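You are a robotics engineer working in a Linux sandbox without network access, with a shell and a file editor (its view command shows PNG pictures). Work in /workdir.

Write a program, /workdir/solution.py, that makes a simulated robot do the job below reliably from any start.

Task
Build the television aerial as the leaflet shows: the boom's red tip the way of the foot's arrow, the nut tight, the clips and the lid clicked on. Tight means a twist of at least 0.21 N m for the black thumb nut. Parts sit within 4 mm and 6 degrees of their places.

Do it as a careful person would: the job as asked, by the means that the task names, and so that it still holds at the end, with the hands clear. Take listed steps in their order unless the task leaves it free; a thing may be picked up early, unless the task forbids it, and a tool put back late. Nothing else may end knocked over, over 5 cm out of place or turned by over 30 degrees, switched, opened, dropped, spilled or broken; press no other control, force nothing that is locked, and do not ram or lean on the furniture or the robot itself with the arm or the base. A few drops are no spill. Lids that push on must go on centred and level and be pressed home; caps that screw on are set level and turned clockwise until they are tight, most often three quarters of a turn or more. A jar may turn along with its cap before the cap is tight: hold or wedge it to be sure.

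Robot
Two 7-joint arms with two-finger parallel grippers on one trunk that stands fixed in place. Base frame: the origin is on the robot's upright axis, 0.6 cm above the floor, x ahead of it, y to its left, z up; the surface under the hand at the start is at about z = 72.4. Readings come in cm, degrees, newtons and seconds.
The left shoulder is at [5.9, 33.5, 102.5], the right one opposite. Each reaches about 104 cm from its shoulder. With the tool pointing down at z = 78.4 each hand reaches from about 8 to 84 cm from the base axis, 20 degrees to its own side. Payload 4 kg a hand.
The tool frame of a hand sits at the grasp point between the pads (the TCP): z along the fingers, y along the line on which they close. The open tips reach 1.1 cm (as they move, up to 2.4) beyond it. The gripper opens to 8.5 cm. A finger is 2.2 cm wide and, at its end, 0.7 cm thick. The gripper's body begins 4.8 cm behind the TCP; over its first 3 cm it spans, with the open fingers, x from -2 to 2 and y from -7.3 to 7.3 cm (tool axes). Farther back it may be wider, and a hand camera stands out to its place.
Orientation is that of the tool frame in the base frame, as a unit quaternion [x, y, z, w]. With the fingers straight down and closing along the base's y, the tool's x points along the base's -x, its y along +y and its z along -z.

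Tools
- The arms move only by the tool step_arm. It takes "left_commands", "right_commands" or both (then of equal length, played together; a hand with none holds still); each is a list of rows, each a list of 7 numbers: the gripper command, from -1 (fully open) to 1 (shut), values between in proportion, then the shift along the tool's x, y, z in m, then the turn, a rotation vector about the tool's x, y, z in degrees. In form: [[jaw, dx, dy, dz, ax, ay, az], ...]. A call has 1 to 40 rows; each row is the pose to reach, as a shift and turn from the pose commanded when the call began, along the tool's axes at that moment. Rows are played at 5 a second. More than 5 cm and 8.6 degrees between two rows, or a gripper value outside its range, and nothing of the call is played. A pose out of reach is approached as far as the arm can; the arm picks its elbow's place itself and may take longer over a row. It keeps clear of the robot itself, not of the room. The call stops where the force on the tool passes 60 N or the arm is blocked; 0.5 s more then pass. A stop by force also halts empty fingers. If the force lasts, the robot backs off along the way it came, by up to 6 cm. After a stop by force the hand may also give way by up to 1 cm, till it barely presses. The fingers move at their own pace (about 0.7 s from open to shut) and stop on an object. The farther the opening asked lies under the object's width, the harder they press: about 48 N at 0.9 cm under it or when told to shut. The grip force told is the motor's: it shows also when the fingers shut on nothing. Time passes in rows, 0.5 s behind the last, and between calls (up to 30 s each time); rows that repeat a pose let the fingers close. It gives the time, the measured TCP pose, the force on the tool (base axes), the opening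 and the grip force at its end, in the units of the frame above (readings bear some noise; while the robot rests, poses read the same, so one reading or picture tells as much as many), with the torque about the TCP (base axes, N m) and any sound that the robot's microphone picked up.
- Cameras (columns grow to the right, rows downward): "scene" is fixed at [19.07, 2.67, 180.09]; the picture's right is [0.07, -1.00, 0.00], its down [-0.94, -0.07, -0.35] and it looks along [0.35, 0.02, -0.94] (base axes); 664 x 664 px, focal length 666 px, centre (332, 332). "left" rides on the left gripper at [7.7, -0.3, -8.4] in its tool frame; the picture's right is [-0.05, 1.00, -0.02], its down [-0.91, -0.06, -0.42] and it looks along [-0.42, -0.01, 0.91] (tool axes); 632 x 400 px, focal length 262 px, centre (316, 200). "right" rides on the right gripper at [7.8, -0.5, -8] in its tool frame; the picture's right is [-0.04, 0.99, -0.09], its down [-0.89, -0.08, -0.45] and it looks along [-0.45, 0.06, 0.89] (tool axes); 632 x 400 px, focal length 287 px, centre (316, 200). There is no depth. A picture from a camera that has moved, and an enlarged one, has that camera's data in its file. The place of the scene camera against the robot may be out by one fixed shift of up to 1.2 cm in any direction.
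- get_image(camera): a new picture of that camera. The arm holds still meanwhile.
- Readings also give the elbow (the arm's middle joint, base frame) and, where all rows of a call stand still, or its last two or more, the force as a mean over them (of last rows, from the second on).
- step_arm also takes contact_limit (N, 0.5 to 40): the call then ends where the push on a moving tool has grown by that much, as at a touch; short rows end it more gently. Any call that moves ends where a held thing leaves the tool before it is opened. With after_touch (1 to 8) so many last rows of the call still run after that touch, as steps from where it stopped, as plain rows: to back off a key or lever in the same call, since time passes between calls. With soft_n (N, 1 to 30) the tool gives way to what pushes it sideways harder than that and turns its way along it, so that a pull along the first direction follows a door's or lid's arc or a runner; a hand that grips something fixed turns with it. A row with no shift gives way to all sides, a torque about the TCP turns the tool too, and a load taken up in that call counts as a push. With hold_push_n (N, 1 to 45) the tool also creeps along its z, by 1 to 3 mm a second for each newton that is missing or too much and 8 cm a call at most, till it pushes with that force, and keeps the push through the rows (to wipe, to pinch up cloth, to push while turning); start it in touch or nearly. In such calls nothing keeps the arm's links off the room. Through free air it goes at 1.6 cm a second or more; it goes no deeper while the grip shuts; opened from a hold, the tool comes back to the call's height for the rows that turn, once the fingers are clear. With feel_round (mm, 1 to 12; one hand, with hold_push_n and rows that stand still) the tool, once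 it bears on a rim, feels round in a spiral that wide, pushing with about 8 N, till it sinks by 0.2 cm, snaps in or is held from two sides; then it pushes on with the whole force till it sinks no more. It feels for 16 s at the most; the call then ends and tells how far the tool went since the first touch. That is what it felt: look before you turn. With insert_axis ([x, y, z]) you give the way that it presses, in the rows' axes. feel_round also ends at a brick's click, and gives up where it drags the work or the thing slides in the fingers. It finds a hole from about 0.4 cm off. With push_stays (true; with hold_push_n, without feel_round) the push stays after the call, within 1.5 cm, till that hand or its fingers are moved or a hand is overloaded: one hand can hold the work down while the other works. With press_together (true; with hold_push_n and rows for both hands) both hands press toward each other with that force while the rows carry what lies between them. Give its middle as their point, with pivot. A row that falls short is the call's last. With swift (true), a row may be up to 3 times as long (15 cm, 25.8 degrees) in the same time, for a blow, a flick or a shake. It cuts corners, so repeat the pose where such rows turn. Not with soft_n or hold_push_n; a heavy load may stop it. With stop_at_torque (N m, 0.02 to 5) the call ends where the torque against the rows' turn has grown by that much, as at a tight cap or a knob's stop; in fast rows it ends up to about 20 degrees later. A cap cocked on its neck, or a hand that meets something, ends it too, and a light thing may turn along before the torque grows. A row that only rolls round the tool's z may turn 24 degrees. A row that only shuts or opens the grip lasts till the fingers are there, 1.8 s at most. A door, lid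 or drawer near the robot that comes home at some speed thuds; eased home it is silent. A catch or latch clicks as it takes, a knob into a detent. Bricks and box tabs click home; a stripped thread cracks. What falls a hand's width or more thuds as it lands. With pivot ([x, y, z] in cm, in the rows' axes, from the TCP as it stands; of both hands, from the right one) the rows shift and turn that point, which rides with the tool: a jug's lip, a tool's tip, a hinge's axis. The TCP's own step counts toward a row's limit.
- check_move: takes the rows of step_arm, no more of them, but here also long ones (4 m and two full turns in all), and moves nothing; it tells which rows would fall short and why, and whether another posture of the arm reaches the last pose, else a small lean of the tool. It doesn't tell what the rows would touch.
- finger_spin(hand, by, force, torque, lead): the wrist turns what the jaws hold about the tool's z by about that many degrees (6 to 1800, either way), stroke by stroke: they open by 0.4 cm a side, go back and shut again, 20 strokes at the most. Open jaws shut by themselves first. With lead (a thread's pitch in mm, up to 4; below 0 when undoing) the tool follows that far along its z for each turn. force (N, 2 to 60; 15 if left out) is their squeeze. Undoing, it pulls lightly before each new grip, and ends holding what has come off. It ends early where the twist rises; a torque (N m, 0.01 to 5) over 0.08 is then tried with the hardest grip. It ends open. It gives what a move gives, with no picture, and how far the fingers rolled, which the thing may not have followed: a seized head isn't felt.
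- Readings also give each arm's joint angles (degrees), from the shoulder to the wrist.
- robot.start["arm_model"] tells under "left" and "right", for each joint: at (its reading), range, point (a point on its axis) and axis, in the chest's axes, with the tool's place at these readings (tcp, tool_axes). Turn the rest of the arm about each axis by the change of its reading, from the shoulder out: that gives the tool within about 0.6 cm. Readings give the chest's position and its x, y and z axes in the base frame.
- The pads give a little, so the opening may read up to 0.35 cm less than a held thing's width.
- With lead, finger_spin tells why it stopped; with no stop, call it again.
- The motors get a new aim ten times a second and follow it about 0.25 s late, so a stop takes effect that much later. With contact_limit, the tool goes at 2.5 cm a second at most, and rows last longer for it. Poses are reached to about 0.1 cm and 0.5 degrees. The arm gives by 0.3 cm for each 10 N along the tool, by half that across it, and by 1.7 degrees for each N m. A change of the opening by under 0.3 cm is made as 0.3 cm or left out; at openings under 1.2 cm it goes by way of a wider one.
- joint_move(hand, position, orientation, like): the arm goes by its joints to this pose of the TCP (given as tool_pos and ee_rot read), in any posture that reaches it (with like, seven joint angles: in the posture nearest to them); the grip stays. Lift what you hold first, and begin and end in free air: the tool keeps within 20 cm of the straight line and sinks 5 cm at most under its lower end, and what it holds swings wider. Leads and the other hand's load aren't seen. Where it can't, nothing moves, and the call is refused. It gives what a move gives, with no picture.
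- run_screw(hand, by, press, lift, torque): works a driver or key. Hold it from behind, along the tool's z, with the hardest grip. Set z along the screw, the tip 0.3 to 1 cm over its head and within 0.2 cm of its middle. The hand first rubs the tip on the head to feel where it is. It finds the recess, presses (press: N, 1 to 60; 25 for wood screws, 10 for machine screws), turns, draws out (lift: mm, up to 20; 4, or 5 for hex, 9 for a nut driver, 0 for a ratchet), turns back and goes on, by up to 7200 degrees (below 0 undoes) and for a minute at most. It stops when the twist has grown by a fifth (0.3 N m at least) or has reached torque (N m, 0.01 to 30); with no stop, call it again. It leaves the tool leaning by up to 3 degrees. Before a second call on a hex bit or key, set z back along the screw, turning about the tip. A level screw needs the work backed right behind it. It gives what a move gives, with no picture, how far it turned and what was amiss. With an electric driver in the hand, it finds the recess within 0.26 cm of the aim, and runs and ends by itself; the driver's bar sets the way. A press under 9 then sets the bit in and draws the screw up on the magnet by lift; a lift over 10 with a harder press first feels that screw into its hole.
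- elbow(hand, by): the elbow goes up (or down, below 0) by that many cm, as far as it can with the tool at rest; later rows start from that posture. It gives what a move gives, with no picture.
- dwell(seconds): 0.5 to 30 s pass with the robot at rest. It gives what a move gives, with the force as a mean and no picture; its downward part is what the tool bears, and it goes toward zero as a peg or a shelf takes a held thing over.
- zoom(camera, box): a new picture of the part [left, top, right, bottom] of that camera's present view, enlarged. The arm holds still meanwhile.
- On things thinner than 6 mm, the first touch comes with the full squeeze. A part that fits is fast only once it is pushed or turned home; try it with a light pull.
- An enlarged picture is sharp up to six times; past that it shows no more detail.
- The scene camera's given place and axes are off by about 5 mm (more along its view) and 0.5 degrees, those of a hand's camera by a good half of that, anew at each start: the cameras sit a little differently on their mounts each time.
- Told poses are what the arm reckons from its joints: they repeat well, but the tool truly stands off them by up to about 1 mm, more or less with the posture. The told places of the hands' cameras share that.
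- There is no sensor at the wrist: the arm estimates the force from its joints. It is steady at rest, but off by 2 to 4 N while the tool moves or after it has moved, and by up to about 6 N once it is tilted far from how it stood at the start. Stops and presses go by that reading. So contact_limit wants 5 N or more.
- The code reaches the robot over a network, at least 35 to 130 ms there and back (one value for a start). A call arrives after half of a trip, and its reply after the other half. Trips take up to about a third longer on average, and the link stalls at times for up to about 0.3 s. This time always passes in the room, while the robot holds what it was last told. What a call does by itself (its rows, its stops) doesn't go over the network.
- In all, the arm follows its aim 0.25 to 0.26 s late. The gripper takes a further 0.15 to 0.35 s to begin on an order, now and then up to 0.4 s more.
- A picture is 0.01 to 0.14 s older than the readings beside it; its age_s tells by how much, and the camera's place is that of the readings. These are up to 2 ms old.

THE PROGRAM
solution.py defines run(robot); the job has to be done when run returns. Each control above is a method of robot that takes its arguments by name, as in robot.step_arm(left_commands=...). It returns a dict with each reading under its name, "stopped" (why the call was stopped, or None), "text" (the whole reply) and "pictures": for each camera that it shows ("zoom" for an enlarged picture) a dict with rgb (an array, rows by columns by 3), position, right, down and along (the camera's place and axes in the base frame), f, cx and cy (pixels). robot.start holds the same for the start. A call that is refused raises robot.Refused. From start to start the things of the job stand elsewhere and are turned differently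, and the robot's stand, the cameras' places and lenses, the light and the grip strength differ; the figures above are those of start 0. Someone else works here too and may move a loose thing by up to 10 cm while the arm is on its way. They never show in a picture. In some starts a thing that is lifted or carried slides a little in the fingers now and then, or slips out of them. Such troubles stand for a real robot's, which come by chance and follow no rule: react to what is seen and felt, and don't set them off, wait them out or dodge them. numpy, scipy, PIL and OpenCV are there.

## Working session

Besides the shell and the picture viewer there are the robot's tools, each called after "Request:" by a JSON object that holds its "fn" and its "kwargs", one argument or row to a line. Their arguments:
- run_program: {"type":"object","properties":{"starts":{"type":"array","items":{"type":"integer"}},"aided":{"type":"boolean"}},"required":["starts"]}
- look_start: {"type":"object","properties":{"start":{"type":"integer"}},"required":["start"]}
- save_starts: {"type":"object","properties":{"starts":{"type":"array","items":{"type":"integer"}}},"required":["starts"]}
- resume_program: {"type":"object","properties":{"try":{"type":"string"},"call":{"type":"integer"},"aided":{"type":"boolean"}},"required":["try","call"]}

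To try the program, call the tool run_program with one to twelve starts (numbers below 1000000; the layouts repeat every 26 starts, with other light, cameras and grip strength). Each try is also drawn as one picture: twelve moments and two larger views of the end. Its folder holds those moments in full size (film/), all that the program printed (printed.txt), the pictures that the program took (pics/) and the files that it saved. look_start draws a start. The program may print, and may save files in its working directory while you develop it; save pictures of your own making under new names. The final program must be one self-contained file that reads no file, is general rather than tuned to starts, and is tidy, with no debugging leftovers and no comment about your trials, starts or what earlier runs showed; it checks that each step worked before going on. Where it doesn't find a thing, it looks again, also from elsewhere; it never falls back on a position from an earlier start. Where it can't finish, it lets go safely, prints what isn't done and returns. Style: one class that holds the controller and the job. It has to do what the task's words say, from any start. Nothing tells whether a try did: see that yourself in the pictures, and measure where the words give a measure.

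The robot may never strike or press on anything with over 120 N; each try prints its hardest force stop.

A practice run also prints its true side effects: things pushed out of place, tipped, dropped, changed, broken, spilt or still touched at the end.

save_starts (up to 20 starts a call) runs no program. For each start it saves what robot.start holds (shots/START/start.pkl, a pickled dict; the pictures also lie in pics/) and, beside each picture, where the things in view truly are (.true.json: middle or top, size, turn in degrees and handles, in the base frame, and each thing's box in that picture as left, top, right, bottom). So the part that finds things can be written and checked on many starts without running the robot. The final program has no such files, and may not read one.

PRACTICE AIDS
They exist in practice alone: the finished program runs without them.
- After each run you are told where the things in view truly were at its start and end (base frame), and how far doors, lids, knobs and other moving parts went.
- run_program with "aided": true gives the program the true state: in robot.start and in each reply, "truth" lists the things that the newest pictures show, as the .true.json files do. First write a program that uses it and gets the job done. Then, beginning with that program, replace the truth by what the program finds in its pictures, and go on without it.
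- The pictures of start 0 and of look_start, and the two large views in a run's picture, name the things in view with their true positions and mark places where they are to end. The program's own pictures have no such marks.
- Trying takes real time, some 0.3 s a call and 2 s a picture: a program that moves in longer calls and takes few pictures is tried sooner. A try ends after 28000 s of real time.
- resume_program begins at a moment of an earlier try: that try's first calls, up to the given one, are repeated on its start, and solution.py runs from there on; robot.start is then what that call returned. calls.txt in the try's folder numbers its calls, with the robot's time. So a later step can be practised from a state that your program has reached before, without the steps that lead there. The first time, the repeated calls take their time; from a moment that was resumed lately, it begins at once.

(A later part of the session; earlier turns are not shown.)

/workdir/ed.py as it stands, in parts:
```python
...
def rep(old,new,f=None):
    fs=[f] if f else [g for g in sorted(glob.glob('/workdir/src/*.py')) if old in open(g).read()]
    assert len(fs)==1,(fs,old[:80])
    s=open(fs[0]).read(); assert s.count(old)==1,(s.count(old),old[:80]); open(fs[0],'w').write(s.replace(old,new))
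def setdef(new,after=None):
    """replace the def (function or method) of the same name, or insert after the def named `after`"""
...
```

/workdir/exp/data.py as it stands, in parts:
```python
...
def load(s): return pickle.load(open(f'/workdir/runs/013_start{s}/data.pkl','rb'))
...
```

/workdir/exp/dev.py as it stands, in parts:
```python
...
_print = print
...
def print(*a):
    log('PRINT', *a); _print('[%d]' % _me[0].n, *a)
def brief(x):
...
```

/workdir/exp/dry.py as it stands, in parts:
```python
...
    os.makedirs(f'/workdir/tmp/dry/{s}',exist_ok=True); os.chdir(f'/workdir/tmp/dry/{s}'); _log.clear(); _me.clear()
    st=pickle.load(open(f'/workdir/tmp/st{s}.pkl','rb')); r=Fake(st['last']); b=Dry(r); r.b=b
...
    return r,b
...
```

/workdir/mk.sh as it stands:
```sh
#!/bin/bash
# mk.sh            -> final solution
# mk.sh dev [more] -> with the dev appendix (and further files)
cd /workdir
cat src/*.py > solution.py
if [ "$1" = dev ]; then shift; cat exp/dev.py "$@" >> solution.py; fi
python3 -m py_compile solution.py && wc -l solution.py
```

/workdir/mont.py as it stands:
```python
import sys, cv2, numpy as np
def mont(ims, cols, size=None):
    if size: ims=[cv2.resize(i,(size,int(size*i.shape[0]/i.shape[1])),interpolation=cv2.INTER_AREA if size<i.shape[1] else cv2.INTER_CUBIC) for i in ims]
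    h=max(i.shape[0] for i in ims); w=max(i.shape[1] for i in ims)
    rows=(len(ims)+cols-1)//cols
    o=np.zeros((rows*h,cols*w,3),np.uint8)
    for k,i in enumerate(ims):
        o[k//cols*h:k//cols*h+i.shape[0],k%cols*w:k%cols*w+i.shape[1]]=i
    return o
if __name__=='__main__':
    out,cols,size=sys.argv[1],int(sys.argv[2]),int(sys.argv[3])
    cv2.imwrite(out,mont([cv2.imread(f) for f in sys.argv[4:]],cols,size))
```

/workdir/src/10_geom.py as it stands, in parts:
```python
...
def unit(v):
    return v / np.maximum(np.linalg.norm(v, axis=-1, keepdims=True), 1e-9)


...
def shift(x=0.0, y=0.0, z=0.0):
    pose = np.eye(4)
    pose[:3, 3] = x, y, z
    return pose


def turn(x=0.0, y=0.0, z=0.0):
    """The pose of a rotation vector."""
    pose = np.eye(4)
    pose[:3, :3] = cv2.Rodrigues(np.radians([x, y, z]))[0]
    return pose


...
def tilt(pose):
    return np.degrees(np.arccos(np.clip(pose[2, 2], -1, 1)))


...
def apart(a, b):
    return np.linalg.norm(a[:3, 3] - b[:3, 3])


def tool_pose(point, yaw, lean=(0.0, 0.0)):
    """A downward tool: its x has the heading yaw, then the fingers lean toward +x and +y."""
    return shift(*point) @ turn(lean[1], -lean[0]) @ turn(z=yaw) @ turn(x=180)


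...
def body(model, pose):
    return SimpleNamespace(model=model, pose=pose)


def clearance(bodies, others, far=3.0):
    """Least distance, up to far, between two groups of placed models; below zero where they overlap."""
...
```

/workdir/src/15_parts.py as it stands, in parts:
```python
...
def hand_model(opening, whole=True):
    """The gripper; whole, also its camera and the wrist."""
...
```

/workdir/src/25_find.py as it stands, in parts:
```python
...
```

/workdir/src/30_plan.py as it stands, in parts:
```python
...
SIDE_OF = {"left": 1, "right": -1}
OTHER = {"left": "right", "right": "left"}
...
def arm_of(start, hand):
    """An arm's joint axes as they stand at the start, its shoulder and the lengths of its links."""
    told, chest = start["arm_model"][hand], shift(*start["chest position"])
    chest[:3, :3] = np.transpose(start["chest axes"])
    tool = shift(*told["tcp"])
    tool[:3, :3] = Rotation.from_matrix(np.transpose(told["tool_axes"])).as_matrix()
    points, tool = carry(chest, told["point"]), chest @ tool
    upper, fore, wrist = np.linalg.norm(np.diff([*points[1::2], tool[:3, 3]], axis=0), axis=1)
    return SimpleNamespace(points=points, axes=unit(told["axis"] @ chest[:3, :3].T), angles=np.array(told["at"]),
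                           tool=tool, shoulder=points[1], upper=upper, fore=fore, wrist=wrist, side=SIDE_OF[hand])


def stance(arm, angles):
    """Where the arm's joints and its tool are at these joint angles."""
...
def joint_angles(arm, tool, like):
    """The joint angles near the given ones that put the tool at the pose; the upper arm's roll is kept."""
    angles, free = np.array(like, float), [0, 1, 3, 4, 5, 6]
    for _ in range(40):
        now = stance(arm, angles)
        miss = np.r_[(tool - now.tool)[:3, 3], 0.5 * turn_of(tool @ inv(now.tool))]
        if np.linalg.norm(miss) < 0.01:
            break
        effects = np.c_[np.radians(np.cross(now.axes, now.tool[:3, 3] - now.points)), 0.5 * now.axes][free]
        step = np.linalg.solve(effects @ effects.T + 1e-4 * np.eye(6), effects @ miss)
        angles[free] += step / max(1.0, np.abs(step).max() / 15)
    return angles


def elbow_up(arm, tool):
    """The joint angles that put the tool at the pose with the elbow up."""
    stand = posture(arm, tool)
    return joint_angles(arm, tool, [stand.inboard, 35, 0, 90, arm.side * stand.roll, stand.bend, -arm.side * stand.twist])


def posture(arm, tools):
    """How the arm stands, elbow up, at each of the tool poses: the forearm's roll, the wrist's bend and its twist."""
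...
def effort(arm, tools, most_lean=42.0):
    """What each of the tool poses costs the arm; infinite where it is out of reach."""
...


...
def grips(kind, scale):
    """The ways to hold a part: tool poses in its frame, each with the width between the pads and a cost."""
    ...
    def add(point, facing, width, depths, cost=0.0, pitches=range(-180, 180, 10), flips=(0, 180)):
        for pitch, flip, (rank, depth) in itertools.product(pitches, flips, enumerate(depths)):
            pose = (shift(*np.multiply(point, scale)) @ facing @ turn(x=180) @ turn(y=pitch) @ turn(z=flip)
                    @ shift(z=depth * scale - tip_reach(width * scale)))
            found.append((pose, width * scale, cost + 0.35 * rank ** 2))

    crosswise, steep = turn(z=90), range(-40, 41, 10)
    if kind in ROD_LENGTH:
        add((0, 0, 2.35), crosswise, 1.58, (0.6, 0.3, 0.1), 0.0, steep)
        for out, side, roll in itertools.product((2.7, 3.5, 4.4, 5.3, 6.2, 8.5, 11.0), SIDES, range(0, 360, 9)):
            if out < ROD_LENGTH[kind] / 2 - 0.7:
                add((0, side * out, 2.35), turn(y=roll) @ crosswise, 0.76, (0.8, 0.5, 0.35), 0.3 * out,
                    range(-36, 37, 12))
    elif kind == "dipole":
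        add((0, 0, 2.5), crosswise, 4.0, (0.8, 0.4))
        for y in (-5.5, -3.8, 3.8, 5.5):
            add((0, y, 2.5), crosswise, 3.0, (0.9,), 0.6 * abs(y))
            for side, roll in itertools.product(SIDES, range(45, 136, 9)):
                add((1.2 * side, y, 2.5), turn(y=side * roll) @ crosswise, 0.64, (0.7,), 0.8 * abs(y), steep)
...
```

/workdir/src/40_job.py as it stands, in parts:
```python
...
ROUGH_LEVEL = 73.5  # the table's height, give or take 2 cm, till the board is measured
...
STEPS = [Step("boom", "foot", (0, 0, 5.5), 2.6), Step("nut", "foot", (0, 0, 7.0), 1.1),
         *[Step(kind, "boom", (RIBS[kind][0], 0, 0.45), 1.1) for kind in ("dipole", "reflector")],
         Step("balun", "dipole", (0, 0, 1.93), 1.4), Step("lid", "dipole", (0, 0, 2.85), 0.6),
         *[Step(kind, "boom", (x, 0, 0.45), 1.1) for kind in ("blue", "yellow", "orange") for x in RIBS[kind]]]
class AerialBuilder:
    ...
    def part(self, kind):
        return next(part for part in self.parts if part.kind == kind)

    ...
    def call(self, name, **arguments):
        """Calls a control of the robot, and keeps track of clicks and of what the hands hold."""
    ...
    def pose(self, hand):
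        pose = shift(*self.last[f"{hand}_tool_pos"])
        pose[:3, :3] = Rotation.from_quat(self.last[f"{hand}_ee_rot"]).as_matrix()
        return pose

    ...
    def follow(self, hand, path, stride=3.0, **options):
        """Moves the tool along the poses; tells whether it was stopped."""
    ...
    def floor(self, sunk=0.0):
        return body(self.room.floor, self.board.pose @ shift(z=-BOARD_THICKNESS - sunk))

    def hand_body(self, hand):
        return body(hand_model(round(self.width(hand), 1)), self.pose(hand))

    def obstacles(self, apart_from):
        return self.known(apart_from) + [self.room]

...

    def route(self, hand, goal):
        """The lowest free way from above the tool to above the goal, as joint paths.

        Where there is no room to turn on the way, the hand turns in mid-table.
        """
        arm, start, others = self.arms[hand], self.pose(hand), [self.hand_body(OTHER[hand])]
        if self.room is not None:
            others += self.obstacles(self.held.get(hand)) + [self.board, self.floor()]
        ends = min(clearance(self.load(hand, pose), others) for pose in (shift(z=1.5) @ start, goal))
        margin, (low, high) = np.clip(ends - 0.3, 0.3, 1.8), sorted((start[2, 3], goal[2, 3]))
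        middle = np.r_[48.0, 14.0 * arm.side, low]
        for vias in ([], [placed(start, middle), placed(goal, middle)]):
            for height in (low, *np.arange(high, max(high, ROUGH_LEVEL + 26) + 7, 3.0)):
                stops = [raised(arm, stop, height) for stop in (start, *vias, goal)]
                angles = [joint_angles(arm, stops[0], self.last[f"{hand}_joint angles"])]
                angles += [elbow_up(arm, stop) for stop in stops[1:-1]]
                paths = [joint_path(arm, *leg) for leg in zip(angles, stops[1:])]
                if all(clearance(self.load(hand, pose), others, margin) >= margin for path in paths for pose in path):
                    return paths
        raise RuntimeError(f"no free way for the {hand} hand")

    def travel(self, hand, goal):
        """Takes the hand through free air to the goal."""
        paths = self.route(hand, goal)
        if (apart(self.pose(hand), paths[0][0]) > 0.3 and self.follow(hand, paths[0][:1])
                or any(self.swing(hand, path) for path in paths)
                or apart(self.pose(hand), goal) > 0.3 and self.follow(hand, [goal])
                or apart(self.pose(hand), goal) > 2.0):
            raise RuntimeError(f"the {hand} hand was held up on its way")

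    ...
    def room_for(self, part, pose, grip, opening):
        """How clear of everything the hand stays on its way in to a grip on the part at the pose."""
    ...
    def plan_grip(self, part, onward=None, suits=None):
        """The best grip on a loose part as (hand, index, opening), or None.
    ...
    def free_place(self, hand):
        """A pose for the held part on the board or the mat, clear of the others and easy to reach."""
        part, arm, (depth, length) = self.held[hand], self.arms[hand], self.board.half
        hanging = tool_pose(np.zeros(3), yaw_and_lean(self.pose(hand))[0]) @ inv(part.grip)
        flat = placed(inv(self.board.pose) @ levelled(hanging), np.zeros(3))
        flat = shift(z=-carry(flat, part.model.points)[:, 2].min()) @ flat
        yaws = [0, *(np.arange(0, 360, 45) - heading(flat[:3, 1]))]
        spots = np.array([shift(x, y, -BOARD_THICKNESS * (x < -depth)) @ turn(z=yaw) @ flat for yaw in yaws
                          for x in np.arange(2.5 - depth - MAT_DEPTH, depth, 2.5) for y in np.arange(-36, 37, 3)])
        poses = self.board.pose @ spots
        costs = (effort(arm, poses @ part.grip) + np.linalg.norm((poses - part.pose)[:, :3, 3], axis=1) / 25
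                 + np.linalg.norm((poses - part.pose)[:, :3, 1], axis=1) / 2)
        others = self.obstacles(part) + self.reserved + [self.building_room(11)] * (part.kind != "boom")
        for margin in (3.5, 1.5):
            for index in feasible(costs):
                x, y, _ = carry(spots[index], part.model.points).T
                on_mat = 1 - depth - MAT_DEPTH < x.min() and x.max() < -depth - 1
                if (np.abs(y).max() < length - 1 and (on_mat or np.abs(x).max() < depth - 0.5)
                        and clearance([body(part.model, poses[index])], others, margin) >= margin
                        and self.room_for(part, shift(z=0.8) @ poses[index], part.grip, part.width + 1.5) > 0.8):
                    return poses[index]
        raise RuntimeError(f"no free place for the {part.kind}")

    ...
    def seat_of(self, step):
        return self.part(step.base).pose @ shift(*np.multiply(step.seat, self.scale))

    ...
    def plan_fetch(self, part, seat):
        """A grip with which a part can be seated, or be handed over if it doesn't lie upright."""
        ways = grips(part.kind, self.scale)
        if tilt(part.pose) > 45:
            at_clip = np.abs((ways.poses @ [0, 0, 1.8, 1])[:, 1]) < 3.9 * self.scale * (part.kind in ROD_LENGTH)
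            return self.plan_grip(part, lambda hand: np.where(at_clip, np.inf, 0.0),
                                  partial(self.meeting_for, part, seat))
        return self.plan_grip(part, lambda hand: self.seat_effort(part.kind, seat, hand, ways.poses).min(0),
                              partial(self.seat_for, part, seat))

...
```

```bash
    def place_foot(self):
        """Draws the heavy foot to the middle of the mat, where both hands reach all of the aerial."""
        foot, ways = self.part("foot"), grips("foot", self.scale)
        if not foot.known:
            self.hunt(foot)
        along, across, height = carry(inv(self.site), foot.pose[:3, 3])
        share = min(1.0, 9.0 / max(abs(across), 1.0))
        turned = self.site @ shift(along * share, across * share, height)
        drawn = placed(foot.pose, turned[:3, 3])
        self.reserved = [body(foot.model, pose) for u in np.linspace(0.1, 1, 10) for pose in (
            foot.pose + u * (drawn - foot.pose), turned @ turn(z=180 * u), turned + u * (self.site - turned))]
        in_way = [part for part in self.known(foot)
                  if clearance([part], self.reserved) < min(0.8, clearance([part], [foot]) - 0.2)
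                  or part.kind != "boom" and clearance([part], [self.building_room(8)]) < 0]
        for part in sorted(in_way, key=lambda part: part.pose[0, 3]):
            self.move_aside(part)
        hand = self.take(foot, partial(self.plan_grip, foot, lambda hand: effort(self.arms[hand], self.site @ ways.poses)))
        self.lift(hand, 1.0)
        stops = [self.pose(hand), drawn @ foot.grip, turned @ foot.grip, shift(z=height) @ self.site @ foot.grip]
        self.follow(hand, [pose for a, b in zip(stops, stops[1:]) for pose in sweep(self.arms[hand], a, b)], 1.2)
        self.feel(hand, shift(z=-1.0) @ self.site @ foot.grip, 8.0, 0.25)
        self.let_go(hand)
        foot.pose = self.site
        self.inspect(hand, foot)
        off, angle = misfit("foot", foot.pose, self.site)
        if np.linalg.norm(off) > 2 or angle > 8:
            raise RuntimeError("the foot isn't where it was set down")
        foot.built, self.reserved = True, []

    def bring(self, step):
        """Gets a hand to the step's seat with the part in it, whether that is there already or not."""
        seat = self.seat_of(step)
        for part in self.known(*self.built()):
            if part.kind == step.kind and part.presses < 2 and self.sits(part, step):
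                part.clicks = min(part.clicks, self.clicks)
                if part.kind == "nut":
                    return self.take(part, partial(self.plan_fetch, part, seat)), part
                x, z, hand = self.top_of(part)
                self.park(OTHER[hand])
                self.travel(hand, self.over_boom(hand, x, z + STAND_OFF))
                return hand, part
        hand = self.fetch(step.kind, seat)
        self.seat(hand, step)
        return hand, self.held[hand]

    def install(self, step):
        """Does one step of the leaflet, or what is left of it, and checks it."""
        hand, part = self.bring(step)
        if part.kind == "nut":
            fast = self.tighten(hand)
        else:
            if hand in self.held:
                self.let_go(hand, 0.7)
            if part.kind not in ("boom", "balun") and self.clicks == part.clicks:
                self.check_seated(hand, part, step, 0.7)
                hand = self.press(part)
            fast = part.kind in ("boom", "balun") or self.clicks > part.clicks
        self.check_seated(hand, part, step, 0.4)
        if not fast:
            raise RuntimeError(f"the {part.kind} isn't fast")
        part.built = True

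    def free_hands(self):
        """Draws empty hands back and puts down what is held."""
        for hand in sorted(SIDE_OF, key=lambda hand: hand in self.held):
            if hand not in self.held:
                if self.pose(hand)[2, 3] < ROUGH_LEVEL + 27:
                    if self.width(hand) > self.opening[hand] + 0.3:
                        self.jaws(hand, self.width(hand) + 1.0)
                    self.back_off(hand, 5.0)
            elif self.held[hand].kind == "foot":
                self.feel(hand, shift(z=-3.0) @ self.pose(hand), 8.0)
                self.let_go(hand)
            else:
                self.lift(hand, 3.0)
                self.set_down(hand)

    def recover(self):
        """Frees the hands after a setback, and looks for whatever has fallen or been moved."""
        self.free_hands()
        if self.aerial_moved:
            self.hunt_aerial()
        for part in self.parts:
            if not part.known and part.pose is not None:
                self.hunt(part)

    def persist(self, action, *arguments):
        """Tries an action till it works; tells whether it did."""
        for self.setbacks in range(TRIES):
            try:
                if self.setbacks:
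                    self.recover()
                action(*arguments)
                return True
            except Exception as setback:
                print(f"setback: {setback}")
        return False

    def leave(self, hand):
        """Lays down what the hand may still hold, right where it is, and takes the hand away."""
        if hand in self.held:
            self.feel(hand, shift(z=-30.0) @ self.pose(hand), 6.0, 0.5)
            self.let_go(hand)
        self.park(hand)

    def build(self):
        """Goes through the job in the leaflet's order, and stops at a step that can't be done."""
        jobs = [*[(self.calibrate, hand) for hand in SIDE_OF], (self.take_stock,), (self.place_foot,),
                *[(self.install, step) for step in STEPS]]
        if all(self.persist(*job) for job in jobs):
            print("the aerial is built")
        else:
            print("not done:", ", ".join(step.kind for step in STEPS[max(len(self.built()) - 1, 0):]))
            with suppress(Exception):
                self.free_hands()
        for hand in SIDE_OF:
            with suppress(Exception):
                self.leave(hand)


def run(robot):
    AerialBuilder(robot).build()
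EOF
python3 - <<'EOF'
from ed import *
rep('''import functools
import itertools
from functools import lru_cache
''','''import itertools
from collections import namedtuple
from contextlib import suppress
from functools import lru_cache, partial
''')
setdef('''
def middle_of(model):
    return (model.points.min(0) + model.points.max(0)) / 2
''','joined')
rep('''SIDES = (-1, 1)
''','''PRESS_HEIGHT = {"dipole": 1.93, "lid": 1.35}
SIDES = (-1, 1)
''')
setdef('''
def feasible(costs):
    """The indices of the finite costs, the least first."""
    return np.argsort(costs)[:np.isfinite(costs).sum()]
''','effort')
setdef('''
def meetings(giving, taking, side, points):
    """Poses for a part at which two hands with these grips face each other, the giver on the given side."""
    y = side * unit(taking[:3, 2] - giving[:3, 2])
    x = unit(np.cross(giving[:3, 2] + taking[:3, 2] + 0.001 * giving[:3, 0], y))
    frame = shift(*taking[:3, 3])
    frame[:3, :3] = np.c_[x, y, np.cross(x, y)]
    turns = [turn(z=yaw) @ turn(y=roll) @ inv(frame) for yaw in (0, -25, 25) for roll in range(0, 360, 30)]
    return np.concatenate([shift(*point) @ turns for point in points])
''','grips')
# ---- finder
rep('''UPRIGHT, ON_SIDE, OVERTURNED = turn(), turn(y=90), turn(y=180)
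''','''UPRIGHT = turn()

# The turns (about x, y) with which a part can come to rest other than upright.
TUMBLES = {"foot": [], "boom": [(90, 0), (180, 0), (-90, 0)], "nut": [(0, 90), (0, 180)],
           "dipole": [(0, 55), (0, 90), (0, 180)], "lid": [(0, 90), (90, 0), (0, 180)],
           "balun": [(0, 124), (130, 0), (0, 180)], **dict.fromkeys(ROD_LENGTH, [(0, 90), (0, 180)])}
''')
setdef('''
def resting_ways(kind, tumbled):
    """The ways in which a part may lie, each with the turn after which it looks the same again."""
    period = {"foot": 360, "boom": 360, "nut": 1}.get(kind, 180)
    turns = [(0, 0)] + TUMBLES[kind] * (tumbled or kind in ROD_LENGTH)
    return [(turn(x, y), period if (x + y) % 180 == 0 else 360) for x, y in turns]
''')
rep('def guesses(view, kind, scale, pixel, board, raised):','def guesses(view, kind, scale, pixel, board, tumbled, height):')
rep('''board.pose[2, 3] + 1 + raised)[0]) + raised''','''board.pose[2, 3] + 1 + height)[0]) + height''')
rep('''    for rest, sweep in resting_ways(kind):
        height = carry(rest, anchor)[2] - carry(rest, model.points)[:, 2].min()
        spot, tried = on_level(view, pixel, level + height)[0], []
        for yaw in np.arange(0, sweep, step):''','''    for rest, period in resting_ways(kind, tumbled):
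        rise = carry(rest, anchor)[2] - carry(rest, model.points)[:, 2].min()
        spot, tried = on_level(view, pixel, level + rise)[0], []
        for yaw in np.arange(0, period, step):''')
rep('def leads(views, kind, scale, board, known=(), near=None, raised=0.0):','def leads(views, kind, scale, board, known=(), near=None, tumbled=False, height=0.0):')
rep('board.pose[2, 3] + raised, []','board.pose[2, 3] + height, []')
rep('guesses(small, kind, scale, pixel, board, raised)','guesses(small, kind, scale, pixel, board, tumbled, height)')
rep('''def search(views, kind, scale, board, known=(), near=None, raised=0.0):
    """The best fit of a part to the views that is none of the known things, or None."""''','''def search(views, kind, scale, board, known=(), mirages=(), near=None, tumbled=False, height=0.0):
    """The best fit of a part to the views that is neither a known part nor a mirage, or None.

    near is where it was last, and height how far above the table it may lie. A part that has tumbled
    may lie on any face, and also on the foot or the boom.
    """''')
rep('''    for likely, small in leads(views, kind, scale, board, known, near, raised):''',
'''    others = [part for part in known if not (tumbled and part.kind in ("foot", "boom"))]
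    for likely, small in leads(views, kind, scale, board, others, near, tumbled, height):''')
rep('''clearance([body(model, found.pose)], known) > -0.45''','''clearance([body(model, found.pose)], [*known, *mirages]) > -0.45''')
rep('''neither the kit's size nor the board's height is known: (pose, scale), or None."""''','''neither the kit's size nor the board's height is known: its pose and scale, or None."""''')
rep('''best, best_score = (found.pose, scale * found.growth), found.score''','''best, best_score = SimpleNamespace(pose=found.pose, scale=scale * found.growth), found.score''')
EOF
python3 - <<'EOF'
import re
p='/workdir/exp/dev.py'; s=open(p).read()
s=s.replace("""    def refit_held(s, hand, views):
        t = s.held[hand]
        try: return super().refit_held(hand, views)""","""    def refit_held(s, hand, *a):
        t = s.held[hand]
        try: return super().refit_held(hand, *a)""")
s=s.replace("[s.err(t) for t in s.things if t.built][-1:]","[s.err(t) for t in s.built()][:2][-1:]")
s=s.replace("""    def add(s, *a):
        r = super().add(*a); log('add', brief(s.things[-1]), s.err(s.things[-1])); return r""","""    def find(s, part, views, **k):
        t = time.process_time(); r = super().find(part, views, **k)
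        log('find', part.kind, [v.id for v in views], k, *([brief(part), s.err(part)] if r else ['NONE']), 'cpu %.0f' % (time.process_time() - t)); return r""")
s=s.replace("""        r = super().call(name, **k)
        if r.get('truth'): s.truth = r['truth']
""","""        s.robot.now = (s, name, k)
        return super().call(name, **k)
    def note(s, name, k, r):
        s.last.update(r)
        if r.get('truth'): s.truth = r['truth']
""")
s=s.replace("""{a: b for a, b in k.items() if 'comm' not in a and a != 'hand'}""","""{a: b for a, b in k.items() if 'comm' not in a and a != 'hand' and name != 'joint_move'}""")
s=s.replace("""'STOP ' + r['stopped'] if""","""'STOP ' + r['stopped'].replace('stopped in ', '').replace('the force on the tool changed by as much as was asked', 'touch').split('; the commanded')[0] if""")
s=s.replace("""class Dev(AerialBuilder):""","""class Spy:
    def __init__(s, robot): s.r = robot; s.start = robot.start; s.Refused = robot.Refused
    def __getattr__(s, name):
        def f(**k):
            try: r = getattr(s.r, name)(**k)
            except s.Refused as e: log('REFUSED', name, e); raise
            _me[0].note(name, k, r); return r
        return f
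class Dev(AerialBuilder):""")
s=s.replace("        s.robot.now = (s, name, k)\n","").replace("super().__init__(robot)","super().__init__(Spy(robot))")
s=s.replace("if s.stage < s.skip: return\n","if s.stage < s.skip: return True\n")
s=s.replace("""        except RuntimeError as e:
            if not hasattr(e, 'seen'): e.seen = 1; log('RAISE', e); s.checkpoint('err')""","""        except Exception as e:
            if not hasattr(e, 'seen'):
                e.seen = 1; log('RAISE', e); s.checkpoint('err')
                if not isinstance(e, RuntimeError): log(traceback.format_exc()); _print('BUG', repr(e))""")
s=s.replace("'over_boom twist_felt roll back_off lift settle park built loose'","'over_boom back_off lift park built part known lose swing route find move_aerial meeting_for sits top_of feel aim'")
s=s.replace("if isinstance(x, SimpleNamespace): return (getattr(x, 'kind', '') + brief(x.pose))","if isinstance(x, Step): return '%s@%g' % (x.kind, x.seat[0])\n    if isinstance(x, SimpleNamespace): return (getattr(x, 'kind', '') + brief(x.pose))")
open(p,'w').write(s)
p='/workdir/exp/dry.py'; s=open(p).read()
s=s.replace("""        s.t+=len(rows)/5+.7;""","""        l[h+'_joint angles']=list(joint_angles(b.arms[h],P,l[h+'_joint angles']))
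        s.t+=len(rows)/5+.7;""")
s=s.replace("""    def dwell(""","""    def joint_move(s,hand,position,orientation,like):
        l=dict(s.b.last); s.t+=.8+np.abs(np.subtract(like,l[hand+'_joint angles'])).max()/20
        assert np.abs(like).max()<175 and 2<like[3]<145 and abs(like[5])<117,like
        l.update({hand+'_tool_pos':position,hand+'_ee_rot':orientation,hand+'_joint angles':like},time=s.t,text='',stopped=None); return l
    def finger_spin(s,**k): s.t+=100; return dict(s.b.last,stopped='torque asked for')
    def dwell(""")
s=s.replace("s.robot.t+=1; return []","return []").replace("s.gw=grips","s.gw=grips")
s=s.replace("""    def twist_felt(s,h): s.tw=getattr(s,'tw',0)+1; return s.tw
for s in map(int,sys.argv[1:]):""","""def setup(s):
    os.makedirs(f'/workdir/tmp/dry/{s}',exist_ok=True); os.chdir(f'/workdir/tmp/dry/{s}'); _log.clear(); _me.clear()
    st=pickle.load(open(f'/workdir/tmp/st{s}.pkl','rb')); r=Fake(st['last']); b=Dry(r); r.b=b
    vars(b).update({k:v for k,v in st.items() if k in('board','site','scale','room')}); b.truth=None; b.skip=3
    b.parts=[SimpleNamespace(**vars(t),known=True,hunted=False,clicks=np.inf,presses=0) for t in st['things']]
    return r,b
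for s in map(int,sys.argv[1:] if __name__=='__main__' else []):
    r,b=setup(s)
#CUT""")
s=re.sub(r"#CUT.*?    t=time.time\(\)","    t=time.time()",s,flags=re.S)
open(p,'w').write(s)
EOF
./mk.sh dev; cd exp; export OMP_NUM_THREADS=1; (timeout 500 python3 dry.py 0 1 2 3 4 > ../tmp/o1 2>&1 &  timeout 500 python3 dry.py 6 8 9 11 12 > ../tmp/o2 2>&1; wait); cat ../tmp/o1 ../tmp/o2
```

```text
1747 solution.py
the aerial is built
0 stage 15 calls 360 t 990 cpu 26 lim 4
the aerial is built
1 stage 15 calls 365 t 1004 cpu 22 lim 6
setback: no way to grip the orange
setback: no way to grip the orange
setback: no way to grip the orange
setback: no way to grip the orange
setback: no way to grip the orange
setback: no way to grip the orange
setback: no way to grip the orange
not done: orange
2 stage 15 calls 316 t 844 cpu 44 lim 0
the aerial is built
3 stage 15 calls 328 t 875 cpu 24 lim 0
the aerial is built
4 stage 15 calls 350 t 944 cpu 34 lim 0
BUG IndexError('list index out of range')
setback: list index out of range
BUG IndexError('list index out of range')
setback: list index out of range
BUG IndexError('list index out of range')
setback: list index out of range
BUG IndexError('list index out of range')
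setback: list index out of range
BUG IndexError('list index out of range')
setback: list index out of range
BUG IndexError('list index out of range')
setback: list index out of range
BUG IndexError('list index out of range')
setback: list index out of range
not done: blue, yellow, yellow, orange, orange
6 stage 11 calls 186 t 578 cpu 15 lim 0
the aerial is built
8 stage 15 calls 382 t 1027 cpu 33 lim 0
the aerial is built
9 stage 15 calls 351 t 954 cpu 29 lim 1
the aerial is built
11 stage 15 calls 342 t 886 cpu 23 lim 0
setback: no way to grip the lid
setback: no way to grip the lid
setback: no way to grip the lid
setback: no way to grip the lid
setback: no way to grip the lid
setback: no way to grip the lid
setback: no way to grip the lid
not done: lid, blue, blue, yellow, yellow, orange, orange
12 stage 9 calls 139 t 491 cpu 13 lim 0
```

```bash
cd /workdir && grep -h -B2 LIMIT tmp/dry/{0,1,9}/log.txt | cut -c1-250 | head -12; cd exp; cat > t16.py <<'EOF'
from lib import *
for s in (2,6,12,11):
    st=pickle.load(open(f'/workdir/tmp/st{s}.pkl','rb'))
    print(s,st['scale'],st['board'].pose[:3,3],st['board'].half,[(t.kind,t.pose[:3,3].round(1).tolist(),round(tilt(t.pose))) for t in st['things']])
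EOF
python3 t16.py; cat t10.py; cat data.py
```

```text
 192  616.5      . step_ r 6  T(52.86 -8.63 88.28 y155 l19,41) F [0.0, 0.0, 0.0] Tz 0.0 w 2.57 g 0.1 J [7, 33, 0, 119, -89, 37, -132] tw-133 E [22, -41, 141]  ['']
 192  616.5      > travel right T(62.00 -29.00 104.00 y0 l0,-0)
 193  616.5       LIMIT namespace(out=array([37.82,  5.02, 22.66]), reach=array(44.37), inboard=np.float64(7.5574849644309765), roll=np.float64(58.03778611485947), bend=np.float64(44.60072694338953), twist=np.float64(-173.29661563903898))
 193  616.5       LIMIT namespace(out=array([37.82,  5.02, 23.4 ]), reach=array(44.76), inboard=np.float64(7.557422217966385), roll=np.float64(56.883112580667245), bend=np.float64(45.336707068112545), twist=np.float64(-174.9285432250023))
--
 268  788.4      . step_ r 6  T(52.91 -8.54 88.17 y155 l19,41) F [0.0, 0.0, 0.0] Tz 0.0 w 2.57 g 0.1 J [7, 33, 0, 119, -89, 37, -132] tw-133 E [22, -41, 141]  ['']
 268  788.4      > travel right T(62.00 -29.00 104.00 y0 l0,-0)
 269  788.4       LIMIT namespace(out=array([37.87,  5.12, 22.65]), reach=array(44.42), inboard=np.float64(7.69378393749575), roll=np.float64(58.033922076691596), bend=np.float64(44.517036533896864), twist=np.float64(-173.4093089112096))
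 269  788.4       LIMIT namespace(out=array([37.87,  5.12, 23.4 ]), reach=array(44.81), inboard=np.float64(7.69373274235073), roll=np.float64(56.86929319943754), bend=np.float64(45.257499291253524), twist=np.float64(-175.05298263566578))
--
 178  596.4      . step_ r 6  T(51.66 -9.04 89.39 y155 l19,41) F [0.0, 0.0, 0.0] Tz 0.0 w 2.51 g 0.2 J [6, 31, 0, 120, -88, 37, -133] tw-133 E [22, -23, 140]  ['']
 178  596.4      > travel right T(62.00 -29.00 104.00 y0 l0,-0)
2 0.993 [71.31 12.15 73.61] [14.89 39.08] [('foot', [76.2, 19.5, 73.6], 0), ('boom', [60.4, 10.5, 73.4], 0), ('yellow', [59.3, -36.3, 73.5], 93), ('yellow', [61.6, -21.9, 73.4], 1), ('orange', [63.6, -11.5, 73.3], 3), ('orange', [63.5, 5.1, 74.2], 90), ('blue', [63.0, -17.1, 73.4], 1), ('blue', [85.7, -26.2, 74.4], 90), ('dipole', [70.6, 44.7, 73.6], 1), ('lid', [72.8, 37.7, 73.4], 2), ('reflector', [80.1, 48.1, 74.4], 90), ('nut', [69.6, -5.1, 73.3], 0), ('balun', [65.7, 28.9, 73.9], 1)]
6 1.031 [67.1   5.91 74.74] [13.19 38.76] [('foot', [70.0, 14.5, 74.7], 0), ('boom', [59.5, 5.3, 74.6], 0), ('yellow', [60.3, -21.7, 74.6], 1), ('orange', [62.0, -17.2, 74.6], 1), ('orange', [62.4, -7.1, 75.4], 88), ('blue', [57.3, -27.4, 74.5], 3), ('dipole', [71.0, 36.0, 74.7], 2), ('lid', [73.4, 29.9, 74.7], 4), ('reflector', [70.5, 49.6, 74.8], 90), ('nut', [66.5, -34.1, 73.8], 5), ('balun', [62.7, 28.8, 74.7], 0)]
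12 0.923 [66.24 -8.1  76.7 ] [14.09 38.13] [('foot', [70.9, -7.1, 76.7], 0), ('boom', [55.9, -6.0, 76.7], 0), ('yellow', [58.2, -37.3, 73.9], 2), ('yellow', [53.3, -42.5, 74.6], 9), ('orange', [61.2, -49.3, 73.7], 88), ('orange', [59.7, -46.7, 76.6], 89), ('blue', [76.8, -38.0, 75.9], 91), ('blue', [71.8, -32.4, 76.6], 1), ('dipole', [69.2, 20.6, 76.7], 1), ('lid', [69.8, 14.0, 75.7], 3), ('reflector', [67.6, 30.0, 77.6], 91), ('nut', [56.5, -23.6, 76.1], 0), ('balun', [61.7, 10.0, 76.6], 1)]
11 1.059 [67.28  4.81 73.64] [14.88 41.46] [('foot', [73.1, 18.0, 73.6], 0), ('boom', [56.1, 4.8, 73.6], 0), ('yellow', [57.4, -35.4, 74.4], 92), ('yellow', [78.2, -17.4, 74.2], 91), ('orange', [59.5, -21.7, 73.6], 3), ('orange', [75.1, -24.6, 73.6], 1), ('blue', [56.8, -25.5, 73.5], 1), ('blue', [72.1, -32.4, 73.5], 2), ('dipole', [70.7, 34.2, 73.5], 2), ('lid', [62.0, 1.7, 73.5], 0), ('reflector', [77.8, 40.2, 73.6], 1), ('nut', [69.2, -32.7, 73.6], 2), ('balun', [63.4, 32.0, 73.3], 1)]
from refine import *
CAL=pickle.load(open('cal.pkl','rb'))
class Fake:
    class Refused(Exception): pass
for s in map(int,sys.argv[1:]):
    d=load(s); T=truth(d); sc=scale_of(T)
    r=Fake(); r.start=d['start']; b=AerialBuilder(r)
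    if s==0:
        print(b.arms)
        for p in d['pics'][::3]:
            h=p['hand']; st=posture(b.arms[h],tool_of(p)); print(h,p['state'][h+'_joint angles'],p['state'][h+'_elbow'],'|',st.elbow,'bend %.0f twist %.0f'%(st.bend,st.twist),yaw_and_lean(tool_of(p)))
    V=[view_of(p,CAL[s,p['hand']]) for p in d['pics'] if p['tag']=='survey']
    b.survey=lambda o=0:V
    t0=time.time(); b.take_stock()
    t=[t for t in T if 'work board' in t['name']][0]
    print(s,'scale',b.scale,sc,'board',b.board.pose[:3,3],t['centre'][:2],t['foot_top_z'][1],b.board.half*2,t['size'],'wall',find_wall(V,b.board),'missing',b.missing(),'%.0fs'%(time.time()-t0),flush=True)
    del b.survey
    pickle.dump({k:v for k,v in vars(b).items() if k!='robot'},open(f'/workdir/tmp/st{s}.pkl','wb'))
import pickle,numpy as np,cv2,json,sys
sys.path.insert(0,'/workdir')
from mont import mont
S=[0,1,2,3,4,6,8,9,11,12,26,34]
def load(s): return pickle.load(open(f'/workdir/runs/013_start{s}/data.pkl','rb'))
def truth(d):
    T=[]
    for p in d['pics']:
        for t in p['truth']:
            if not any(u['name']==t['name'] and np.linalg.norm(np.subtract(u['centre'],t['centre']))<1 for u in T): T.append(t)
    return T
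def save(ims,cols,size=None,f='a'): cv2.imwrite(f'/workdir/tmp/{f}.png',mont([np.ascontiguousarray(i[...,::-1]) for i in ims],cols,size))
```

```bash
cd /workdir && python3 - <<'EOF'
from ed import *
rep('''                           tool=tool, shoulder=points[1], upper=upper, fore=fore, wrist=wrist, side=SIDE_OF[hand])''',
'''                           limits=np.transpose(told["range"]) + [[4], [-4]], tool=tool, shoulder=points[1],
                           upper=upper, fore=fore, wrist=wrist, side=SIDE_OF[hand])''')
rep('''        angles[free] += step / max(1.0, np.abs(step).max() / 15)
    return angles''','''        angles[free] += step / max(1.0, np.abs(step).max() / 15)
    return np.clip(angles, *arm.limits)''')
setdef('''
def raised(arm, angles, height):
    """The joint angles with the tool taken up to that height, and drawn in where the arm is too short for it."""
    tool = stance(arm, angles).tool
    if tool[2, 3] > height - 0.2:
        return angles
    tool[2, 3] = height
    stand = posture(arm, tool)
    excess = max(stand.reach - (arm.upper + arm.fore - 0.6), 0)
    return joint_angles(arm, shift(*-excess * unit(stand.out)) @ tool, angles)
''')
setdef('''
def joint_path(arm, start, end):
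    """The tool's poses while all joints turn evenly from one set of angles to another."""
    count = 2 + int(max(apart(stance(arm, start).tool, stance(arm, end).tool) / 1.5, np.abs(end - start).max() / 5))
    return [stance(arm, angles).tool for angles in np.linspace(start, end, count)[1:]]
''')
setdef('''
    def swing(self, hand, angles):
        """Goes to the joint angles, which keeps the elbow up; tells whether it was stopped."""
        path = joint_path(self.arms[hand], self.joints(hand), angles)
        try:
            return bool(self.call("joint_move", hand=hand, position=path[-1][:3, 3].tolist(), like=angles.tolist(),
                                  orientation=Rotation.from_matrix(path[-1][:3, :3]).as_quat().tolist())["stopped"])
        except self.robot.Refused:
            return self.follow(hand, path)
''')
setdef('''
    def joints(self, hand):
        return np.array(self.last[f"{hand}_joint angles"])
''','pose')
setdef('''
    def route(self, hand, goal):
        """The lowest free way to the goal, as joint angles; with no room to turn on it, by way of mid-table."""
        arm, start, others = self.arms[hand], self.pose(hand), [self.hand_body(OTHER[hand])]
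        if self.room is not None:
            others += self.obstacles(self.held.get(hand)) + [self.board, self.floor()]
        ends = min(clearance(self.load(hand, pose), others) for pose in (start, goal))
        margin, (low, high) = np.clip(ends - 0.3, 0.2, 1.8), sorted((start[2, 3], goal[2, 3]))
        first, last = self.joints(hand), elbow_up(arm, goal)
        middle = elbow_up(arm, tool_pose((48, 20 * arm.side, low), 0))
        for vias in ([], [np.r_[middle[:6], angles[6]] for angles in (first, last)]):
            for height in (low, *np.arange(high, max(high, ROUGH_LEVEL + 26) + 7, 3.0)):
                stops = [first, *(raised(arm, angles, height) for angles in (first, *vias, last)), last]
                legs = [leg for leg in zip(stops, stops[1:]) if np.any(leg[0] != leg[1])]
                if all(clearance(self.load(hand, pose), others, margin) >= margin
                       for leg in legs for pose in joint_path(arm, *leg)):
                    return [leg[1] for leg in legs]
        raise RuntimeError(f"no free way for the {hand} hand")
''')
setdef('''
    def travel(self, hand, goal):
        """Takes the hand through free air to the goal."""
        if any(self.swing(hand, angles) for angles in self.route(hand, goal)) or apart(self.pose(hand), goal) > 2.0:
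            raise RuntimeError(f"the {hand} hand was held up on its way")
''')
rep("for height in (low, *np.arange(high, max(high, ROUGH_LEVEL + 26) + 7, 3.0)):","for height in (low, *[high] * int(high < low + 8), *np.arange(low + 3, ROUGH_LEVEL + 38, 3.0)):")
rep('''            return self.plan_grip(part, lambda hand: np.where(at_clip, np.inf, 0.0),''',
'''            return self.plan_grip(part, lambda hand: np.where(at_clip, np.inf, 1 - SIDE_OF[hand] * ways.poses[:, 2, 1]),''')
EOF
grep -n "orange" tmp/dry/2/log.txt | cut -c1-150 | head -24
```

```text
39:  13   33.7   > move_aside orangeP(63.53 5.08 74.18 y-7.7 t89.6)
40:  13   33.7    > uncover orangeP(63.53 5.08 74.18 y-7.7 t89.6) 0
41:  13   33.7    > pick_up orangeP(63.53 5.08 74.18 y-7.7 t89.6) f
42:  13   33.7     > take orangeP(63.53 5.08 74.18 y-7.7 t89.6) f
43:  13   33.7      > plan_grip orangeP(63.53 5.08 74.18 y-7.7 t89.6)
47:  14   37.7      > inspect left orangeP(63.53 5.08 74.18 y-7.7 t89.6)
49:  15   38.8      > close_on left orangeP(63.53 5.08 74.18 y-7.7 t89.6) 3016 2.25
778: 282  778.8  > install orange@13.2
779: 282  778.8   > bring orange@13.2
780: 282  778.8    > fetch orange P(43.82 16.10 78.72 y91.2 t0.0)
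781: 282  778.8     > plan_fetch orangeP(51.90 35.73 73.44 y1.2 t90.0) P(43.82 16.10 78.72 y91.2 t0.0)
782: 282  778.8      > plan_grip orangeP(51.90 35.73 73.44 y1.2 t90.0) f f
783: 282  778.8     > plan_fetch orangeP(63.60 -11.50 73.35 y100.6 t2.5) P(43.82 16.10 78.72 y91.2 t0.0)
784: 282  778.8      > plan_grip orangeP(63.60 -11.50 73.35 y100.6 t2.5) f f
787: 282  778.8     > uncover orangeP(63.60 -11.50 73.35 y100.6 t2.5)
788: 282  778.8     > plan_fetch orangeP(63.60 -11.50 73.35 y100.6 t2.5) P(43.82 16.10 78.72 y91.2 t0.0)
789: 282  778.8      > plan_grip orangeP(63.60 -11.50 73.35 y100.6 t2.5) f f
792: 282  778.8     > pick_up orangeP(63.60 -11.50 73.35 y100.6 t2.5) f
793: 282  778.8      > take orangeP(63.60 -11.50 73.35 y100.6 t2.5) f
794: 282  778.8       > plan_fetch orangeP(63.60 -11.50 73.35 y100.6 t2.5) P(43.82 16.10 78.72 y91.2 t0.0)
795: 282  778.8        > plan_grip orangeP(63.60 -11.50 73.35 y100.6 t2.5) f f
802: 284  783.6       > inspect right orangeP(63.60 -11.50 73.35 y100.6 t2.5)
804: 285  784.7       > close_on right orangeP(63.60 -11.50 73.35 y100.6 t2.5) 27 3.07
813: 290  794.0    > seat right orange@13.2
```

```bash
cd /workdir/exp && cat > t17.py <<'EOF'
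import sys; sys.argv=sys.argv[:1]
exec(open('dry.py').read())
r,b=setup(2)
f=b.part('foot'); f.pose=b.site; f.built=True
for st in STEPS[:-1]:
    p=next(p for p in b.parts if p.kind==st.kind and not p.built); p.pose=b.seat_of(st); p.built=True
p=[p for p in b.parts if not p.built][0]; p.pose=shift(51.9,35.73,73.6)@turn(z=1.2)@turn(y=90)
seat=b.seat_of(STEPS[-1]); W=grips('orange',b.scale)
_print(b.plan_grip(p), b.plan_fetch(p,seat))
for h in SIDE_OF:
    _print(h,posture(b.arms[h],seat@W.poses[24]),b.arms[h].upper+b.arms[h].fore)
EOF
OMP_NUM_THREADS=1 python3 t17.py
```

```text
None None
left namespace(out=array([ 38.03, -12.94,  11.35]), reach=array(41.75), inboard=np.float64(18.797273058252056), roll=np.float64(1.0893029979698487e-14), bend=np.float64(37.237327864343875), twist=np.float64(-159.95272694174795)) 73.53138800305122
right namespace(out=array([37.6 , 54.01, 11.35]), reach=array(66.78), inboard=np.float64(55.15085822308454), roll=np.float64(4.374494849126675e-15), bend=np.float64(70.91844074206962), twist=np.float64(126.09914177691545)) 73.52122374106045
```

```bash
cd /workdir/exp && cat >> t17.py <<'EOF'
c=W.costs+effort(b.arms['left'],p.pose@W.poses)
for i in feasible(c)[:6]:
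    H=[body(hand_model(2.3),p.pose@W.poses[i])]
    _print(i,c[i],brief(H[0].pose),b.room_for(p,p.pose,W.poses[i],2.3),clearance(H,[b.floor()]),clearance(H,[b.board]),clearance(H,[p]),[(getattr(o,'kind','room'),round(clearance(H,[o]),1)) for o in b.obstacles(p) if clearance(H,[o])<2])
EOF
OMP_NUM_THREADS=1 python3 t17.py | tail -6; sed -n '840,870p' ../tmp/dry/2/log.txt | cut -c1-150
```

```text
3012 0.9573608188690532 T(54.18 38.46 75.24 y91 l0,0) -1.0 0.018534421208775242 -0.19081788386844956 0.40936000000000083 []
1335 0.9691760126817639 T(54.29 33.10 75.24 y-89 l0,0) -1.0 0.018534421208775242 -0.1861384822048624 0.4093599999999973 []
1332 0.9931073062079789 T(54.29 33.10 75.24 y91 l0,0) -1.0 0.018534421208775242 -0.1861384822048624 0.40935999999999706 []
3015 1.029484714105422 T(54.18 38.46 75.24 y-89 l0,0) -1.0 0.018534421208775242 -0.19081788386844956 0.40936000000000083 []
3054 1.0923607158114137 T(54.43 38.46 75.22 y91 l-9,-0) -1.0 -0.2613662735315252 -0.3141465002132191 0.40936000000000083 []
1377 1.1012638557348666 T(54.55 33.10 75.22 y-89 l-9,-0) -1.0 -0.2613662735315252 -0.39178303148246574 0.40935999999999373 []
```

```bash
cd /workdir && python3 - <<'EOF'
from ed import *
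rep("x.max() < -depth - 1\n","x.max() < -depth - 2.5\n")
rep('''0.0, steep)
        for out, side, roll''','''0.0, steep)
        add((0, 0, 0.7), UPRIGHT, 2.36, (0.55, 0.3), 1.5, range(70, 291, 10))
        for out, side, roll''')
EOF
./mk.sh dev; cd exp; export OMP_NUM_THREADS=1; (timeout 500 python3 dry.py 0 1 2 > ../tmp/o1 2>&1 &  timeout 500 python3 dry.py 8 9 11 > ../tmp/o2 2>&1; wait); cat ../tmp/o1 ../tmp/o2; grep -A40 "install reflector" ../tmp/dry/0/log.txt | grep "joint\|travel" | cut -c1-150
```

```text
1746 solution.py
the aerial is built
0 stage 15 calls 357 t 970 cpu 28 lim 0
the aerial is built
1 stage 15 calls 364 t 991 cpu 22 lim 0
the aerial is built
2 stage 15 calls 347 t 903 cpu 30 lim 0
the aerial is built
8 stage 15 calls 381 t 1019 cpu 38 lim 0
setback: no free way for the left hand
setback: no free way for the left hand
the aerial is built
9 stage 15 calls 364 t 956 cpu 31 lim 0
the aerial is built
11 stage 15 calls 342 t 882 cpu 25 lim 0
  98  401.2       > travel right T(62.00 -29.00 104.00 y0 l0,-0)
  98  401.2        > joints right
  98  401.2        < joints [ 38.28  19.19   0.   113.6    0.    47.22 -38.54] cpu 0.0
  98  401.2        > joints right
  98  401.2        < joints [ 38.28  19.19   0.   113.6    0.    47.22 -38.54] cpu 0.0
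  99  404.8        . joint r 0  T(62.00 -29.00 104.00 y-0 l0,0) F [0.0, 0.0, 0.0] Tz 0.0 w 8.5 g 0.1 J [4, 36, 0, 57, 0, 87, -4] tw-5 E [22, -41, 141]
  99  404.8       > travel left T(59.69 47.19 82.53 y-2 l-0,0)
  99  404.8        > joints left
  99  404.8        < joints [ 32.77  18.74   0.   119.23  -0.    42.04 -32.51] cpu 0.0
  99  404.8        > joints left
  99  404.8        < joints [ 32.77  18.74   0.   119.23  -0.    42.04 -32.51] cpu 0.0
 100  408.1        . joint l 0  T(59.69 47.18 82.53 y-2 l-0,0) F [0.0, 0.0, 0.0] Tz 0.0 w 0.0 g 0.0 J [-15, 46, 0, 80, 1, 54, 17] tw-16 E [27, 38, 139
```

```bash
cd /workdir && sed -i "s/'over_boom back_off/'joints over_boom back_off/" exp/dev.py; grep -v joints tmp/dry/9/log.txt | grep -B9 -A3 "RAISE" | grep -v "CHECKP\|plan_" | cut -c1-170 | head -40
```

```text
 115  458.9        . step_ l 9 {'contact_limit': 6.0} T(72.62 40.24 78.04 y36 l8,5) F [0.0, 0.0, 0.0] Tz 0.0 w 3.2 g 0.1 J [-4, 58, 0, 64, 6, 50, -35] tw35 E [24, 24, 139
 116  460.0        . step_ l 2  T(72.62 40.24 78.04 y36 l8,5) F [0.0, 0.0, 0.0] Tz 0.0 w 1.7 g 0.1 J [-4, 58, 0, 64, 6, 50, -35] tw35 E [24, 24, 139]  ['']
 116  460.0      < take left cpu 0.3
 117  462.9      . step_ l 11 {'contact_limit': 10.0} T(72.62 40.24 82.04 y36 l8,5) F [0.0, 0.0, 0.0] Tz 0.0 w 1.7 g 0.1 J [-4, 55, 0, 62, 5, 54, -34] tw35 E [24, 24, 139
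 117  462.9     < pick_up left cpu 0.3
 117  462.9    < fetch left cpu 1.2
 117  462.9    > seat left reflector@-18.5
 117  462.9     > lower_into left reflector@-18.5
 117  462.9      > travel left T(41.06 -16.82 86.81 y-6 l10,-1)
 117  462.9       RAISE no free way for the left hand
 117  462.9  > recover
 117  462.9   > free_hands
 118  464.6    . step_ l 5  T(72.62 40.24 85.04 y36 l8,5) F [0.0, 0.0, 0.0] Tz 0.0 w 1.7 g 0.1 J [-4, 53, 0, 61, 5, 58, -34] tw34 E [24, 24, 139]  ['']
 118  464.6    > set_down left
 118  464.6     > free_place left
 118  464.6     < free_place P(72.69 37.20 73.92 y84.5 t0.0) cpu 0.1
 118  464.6     > travel left T(72.38 37.23 80.71 y-6 l10,-1)
 118  464.6      RAISE no free way for the left hand
 118  464.6  > recover
 118  464.6   > free_hands
 119  466.3    . step_ l 5  T(72.62 40.24 88.04 y36 l8,5) F [0.0, 0.0, 0.0] Tz 0.0 w 1.7 g 0.1 J [-4, 51, 0, 58, 5, 62, -33] tw34 E [24, 24, 139]  ['']
```

```bash
cd /workdir && python3 - <<'EOF'
from ed import *
setdef('''
    def route(self, hand, goal):
        """The lowest free way to the goal, as joint angles; with no room to turn on it, by way of mid-table."""
        arm, start, others = self.arms[hand], self.pose(hand), [self.hand_body(OTHER[hand])]
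        if self.room is not None:
            others += self.obstacles(self.held.get(hand)) + [self.board, self.floor()]
        ends = [(pose, clearance(self.load(hand, pose), others) - 0.3) for pose in (start, goal)]

        def is_free(pose):
            margin = min(1.8, *(room + 0.15 * np.linalg.norm((pose - end)[:2, 3]) for end, room in ends))
            return clearance(self.load(hand, pose), others, margin) >= margin

        first, last, (low, high) = self.joints(hand), elbow_up(arm, goal), sorted((start[2, 3], goal[2, 3]))
        middle = elbow_up(arm, tool_pose((48, 20 * arm.side, low), 0))
        for vias in ([], [np.r_[middle[:6], angles[6]] for angles in (first, last)]):
            for height in (low, *np.arange(high if high < low + 8 else low + 4, ROUGH_LEVEL + 38, 3.0)):
                stops = [first, *(raised(arm, angles, height) for angles in (first, *vias, last)), last]
                legs = [leg for leg in zip(stops, stops[1:]) if np.any(leg[0] != leg[1])]
                if all(is_free(pose) for leg in legs for pose in joint_path(arm, *leg)):
                    return [leg[1] for leg in legs]
        raise RuntimeError(f"no free way for the {hand} hand")
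''')
EOF
./mk.sh dev; cd exp; export OMP_NUM_THREADS=1; (timeout 500 python3 dry.py 9 3 > ../tmp/o1 2>&1 &  timeout 500 python3 dry.py 4 26 > ../tmp/o2 2>&1; wait); cat ../tmp/o1 ../tmp/o2
```

```text
1749 solution.py
the aerial is built
9 stage 15 calls 353 t 935 cpu 28 lim 0
the aerial is built
3 stage 15 calls 333 t 875 cpu 25 lim 0
the aerial is built
4 stage 15 calls 353 t 945 cpu 35 lim 0
the aerial is built
26 stage 15 calls 363 t 974 cpu 27 lim 0
```

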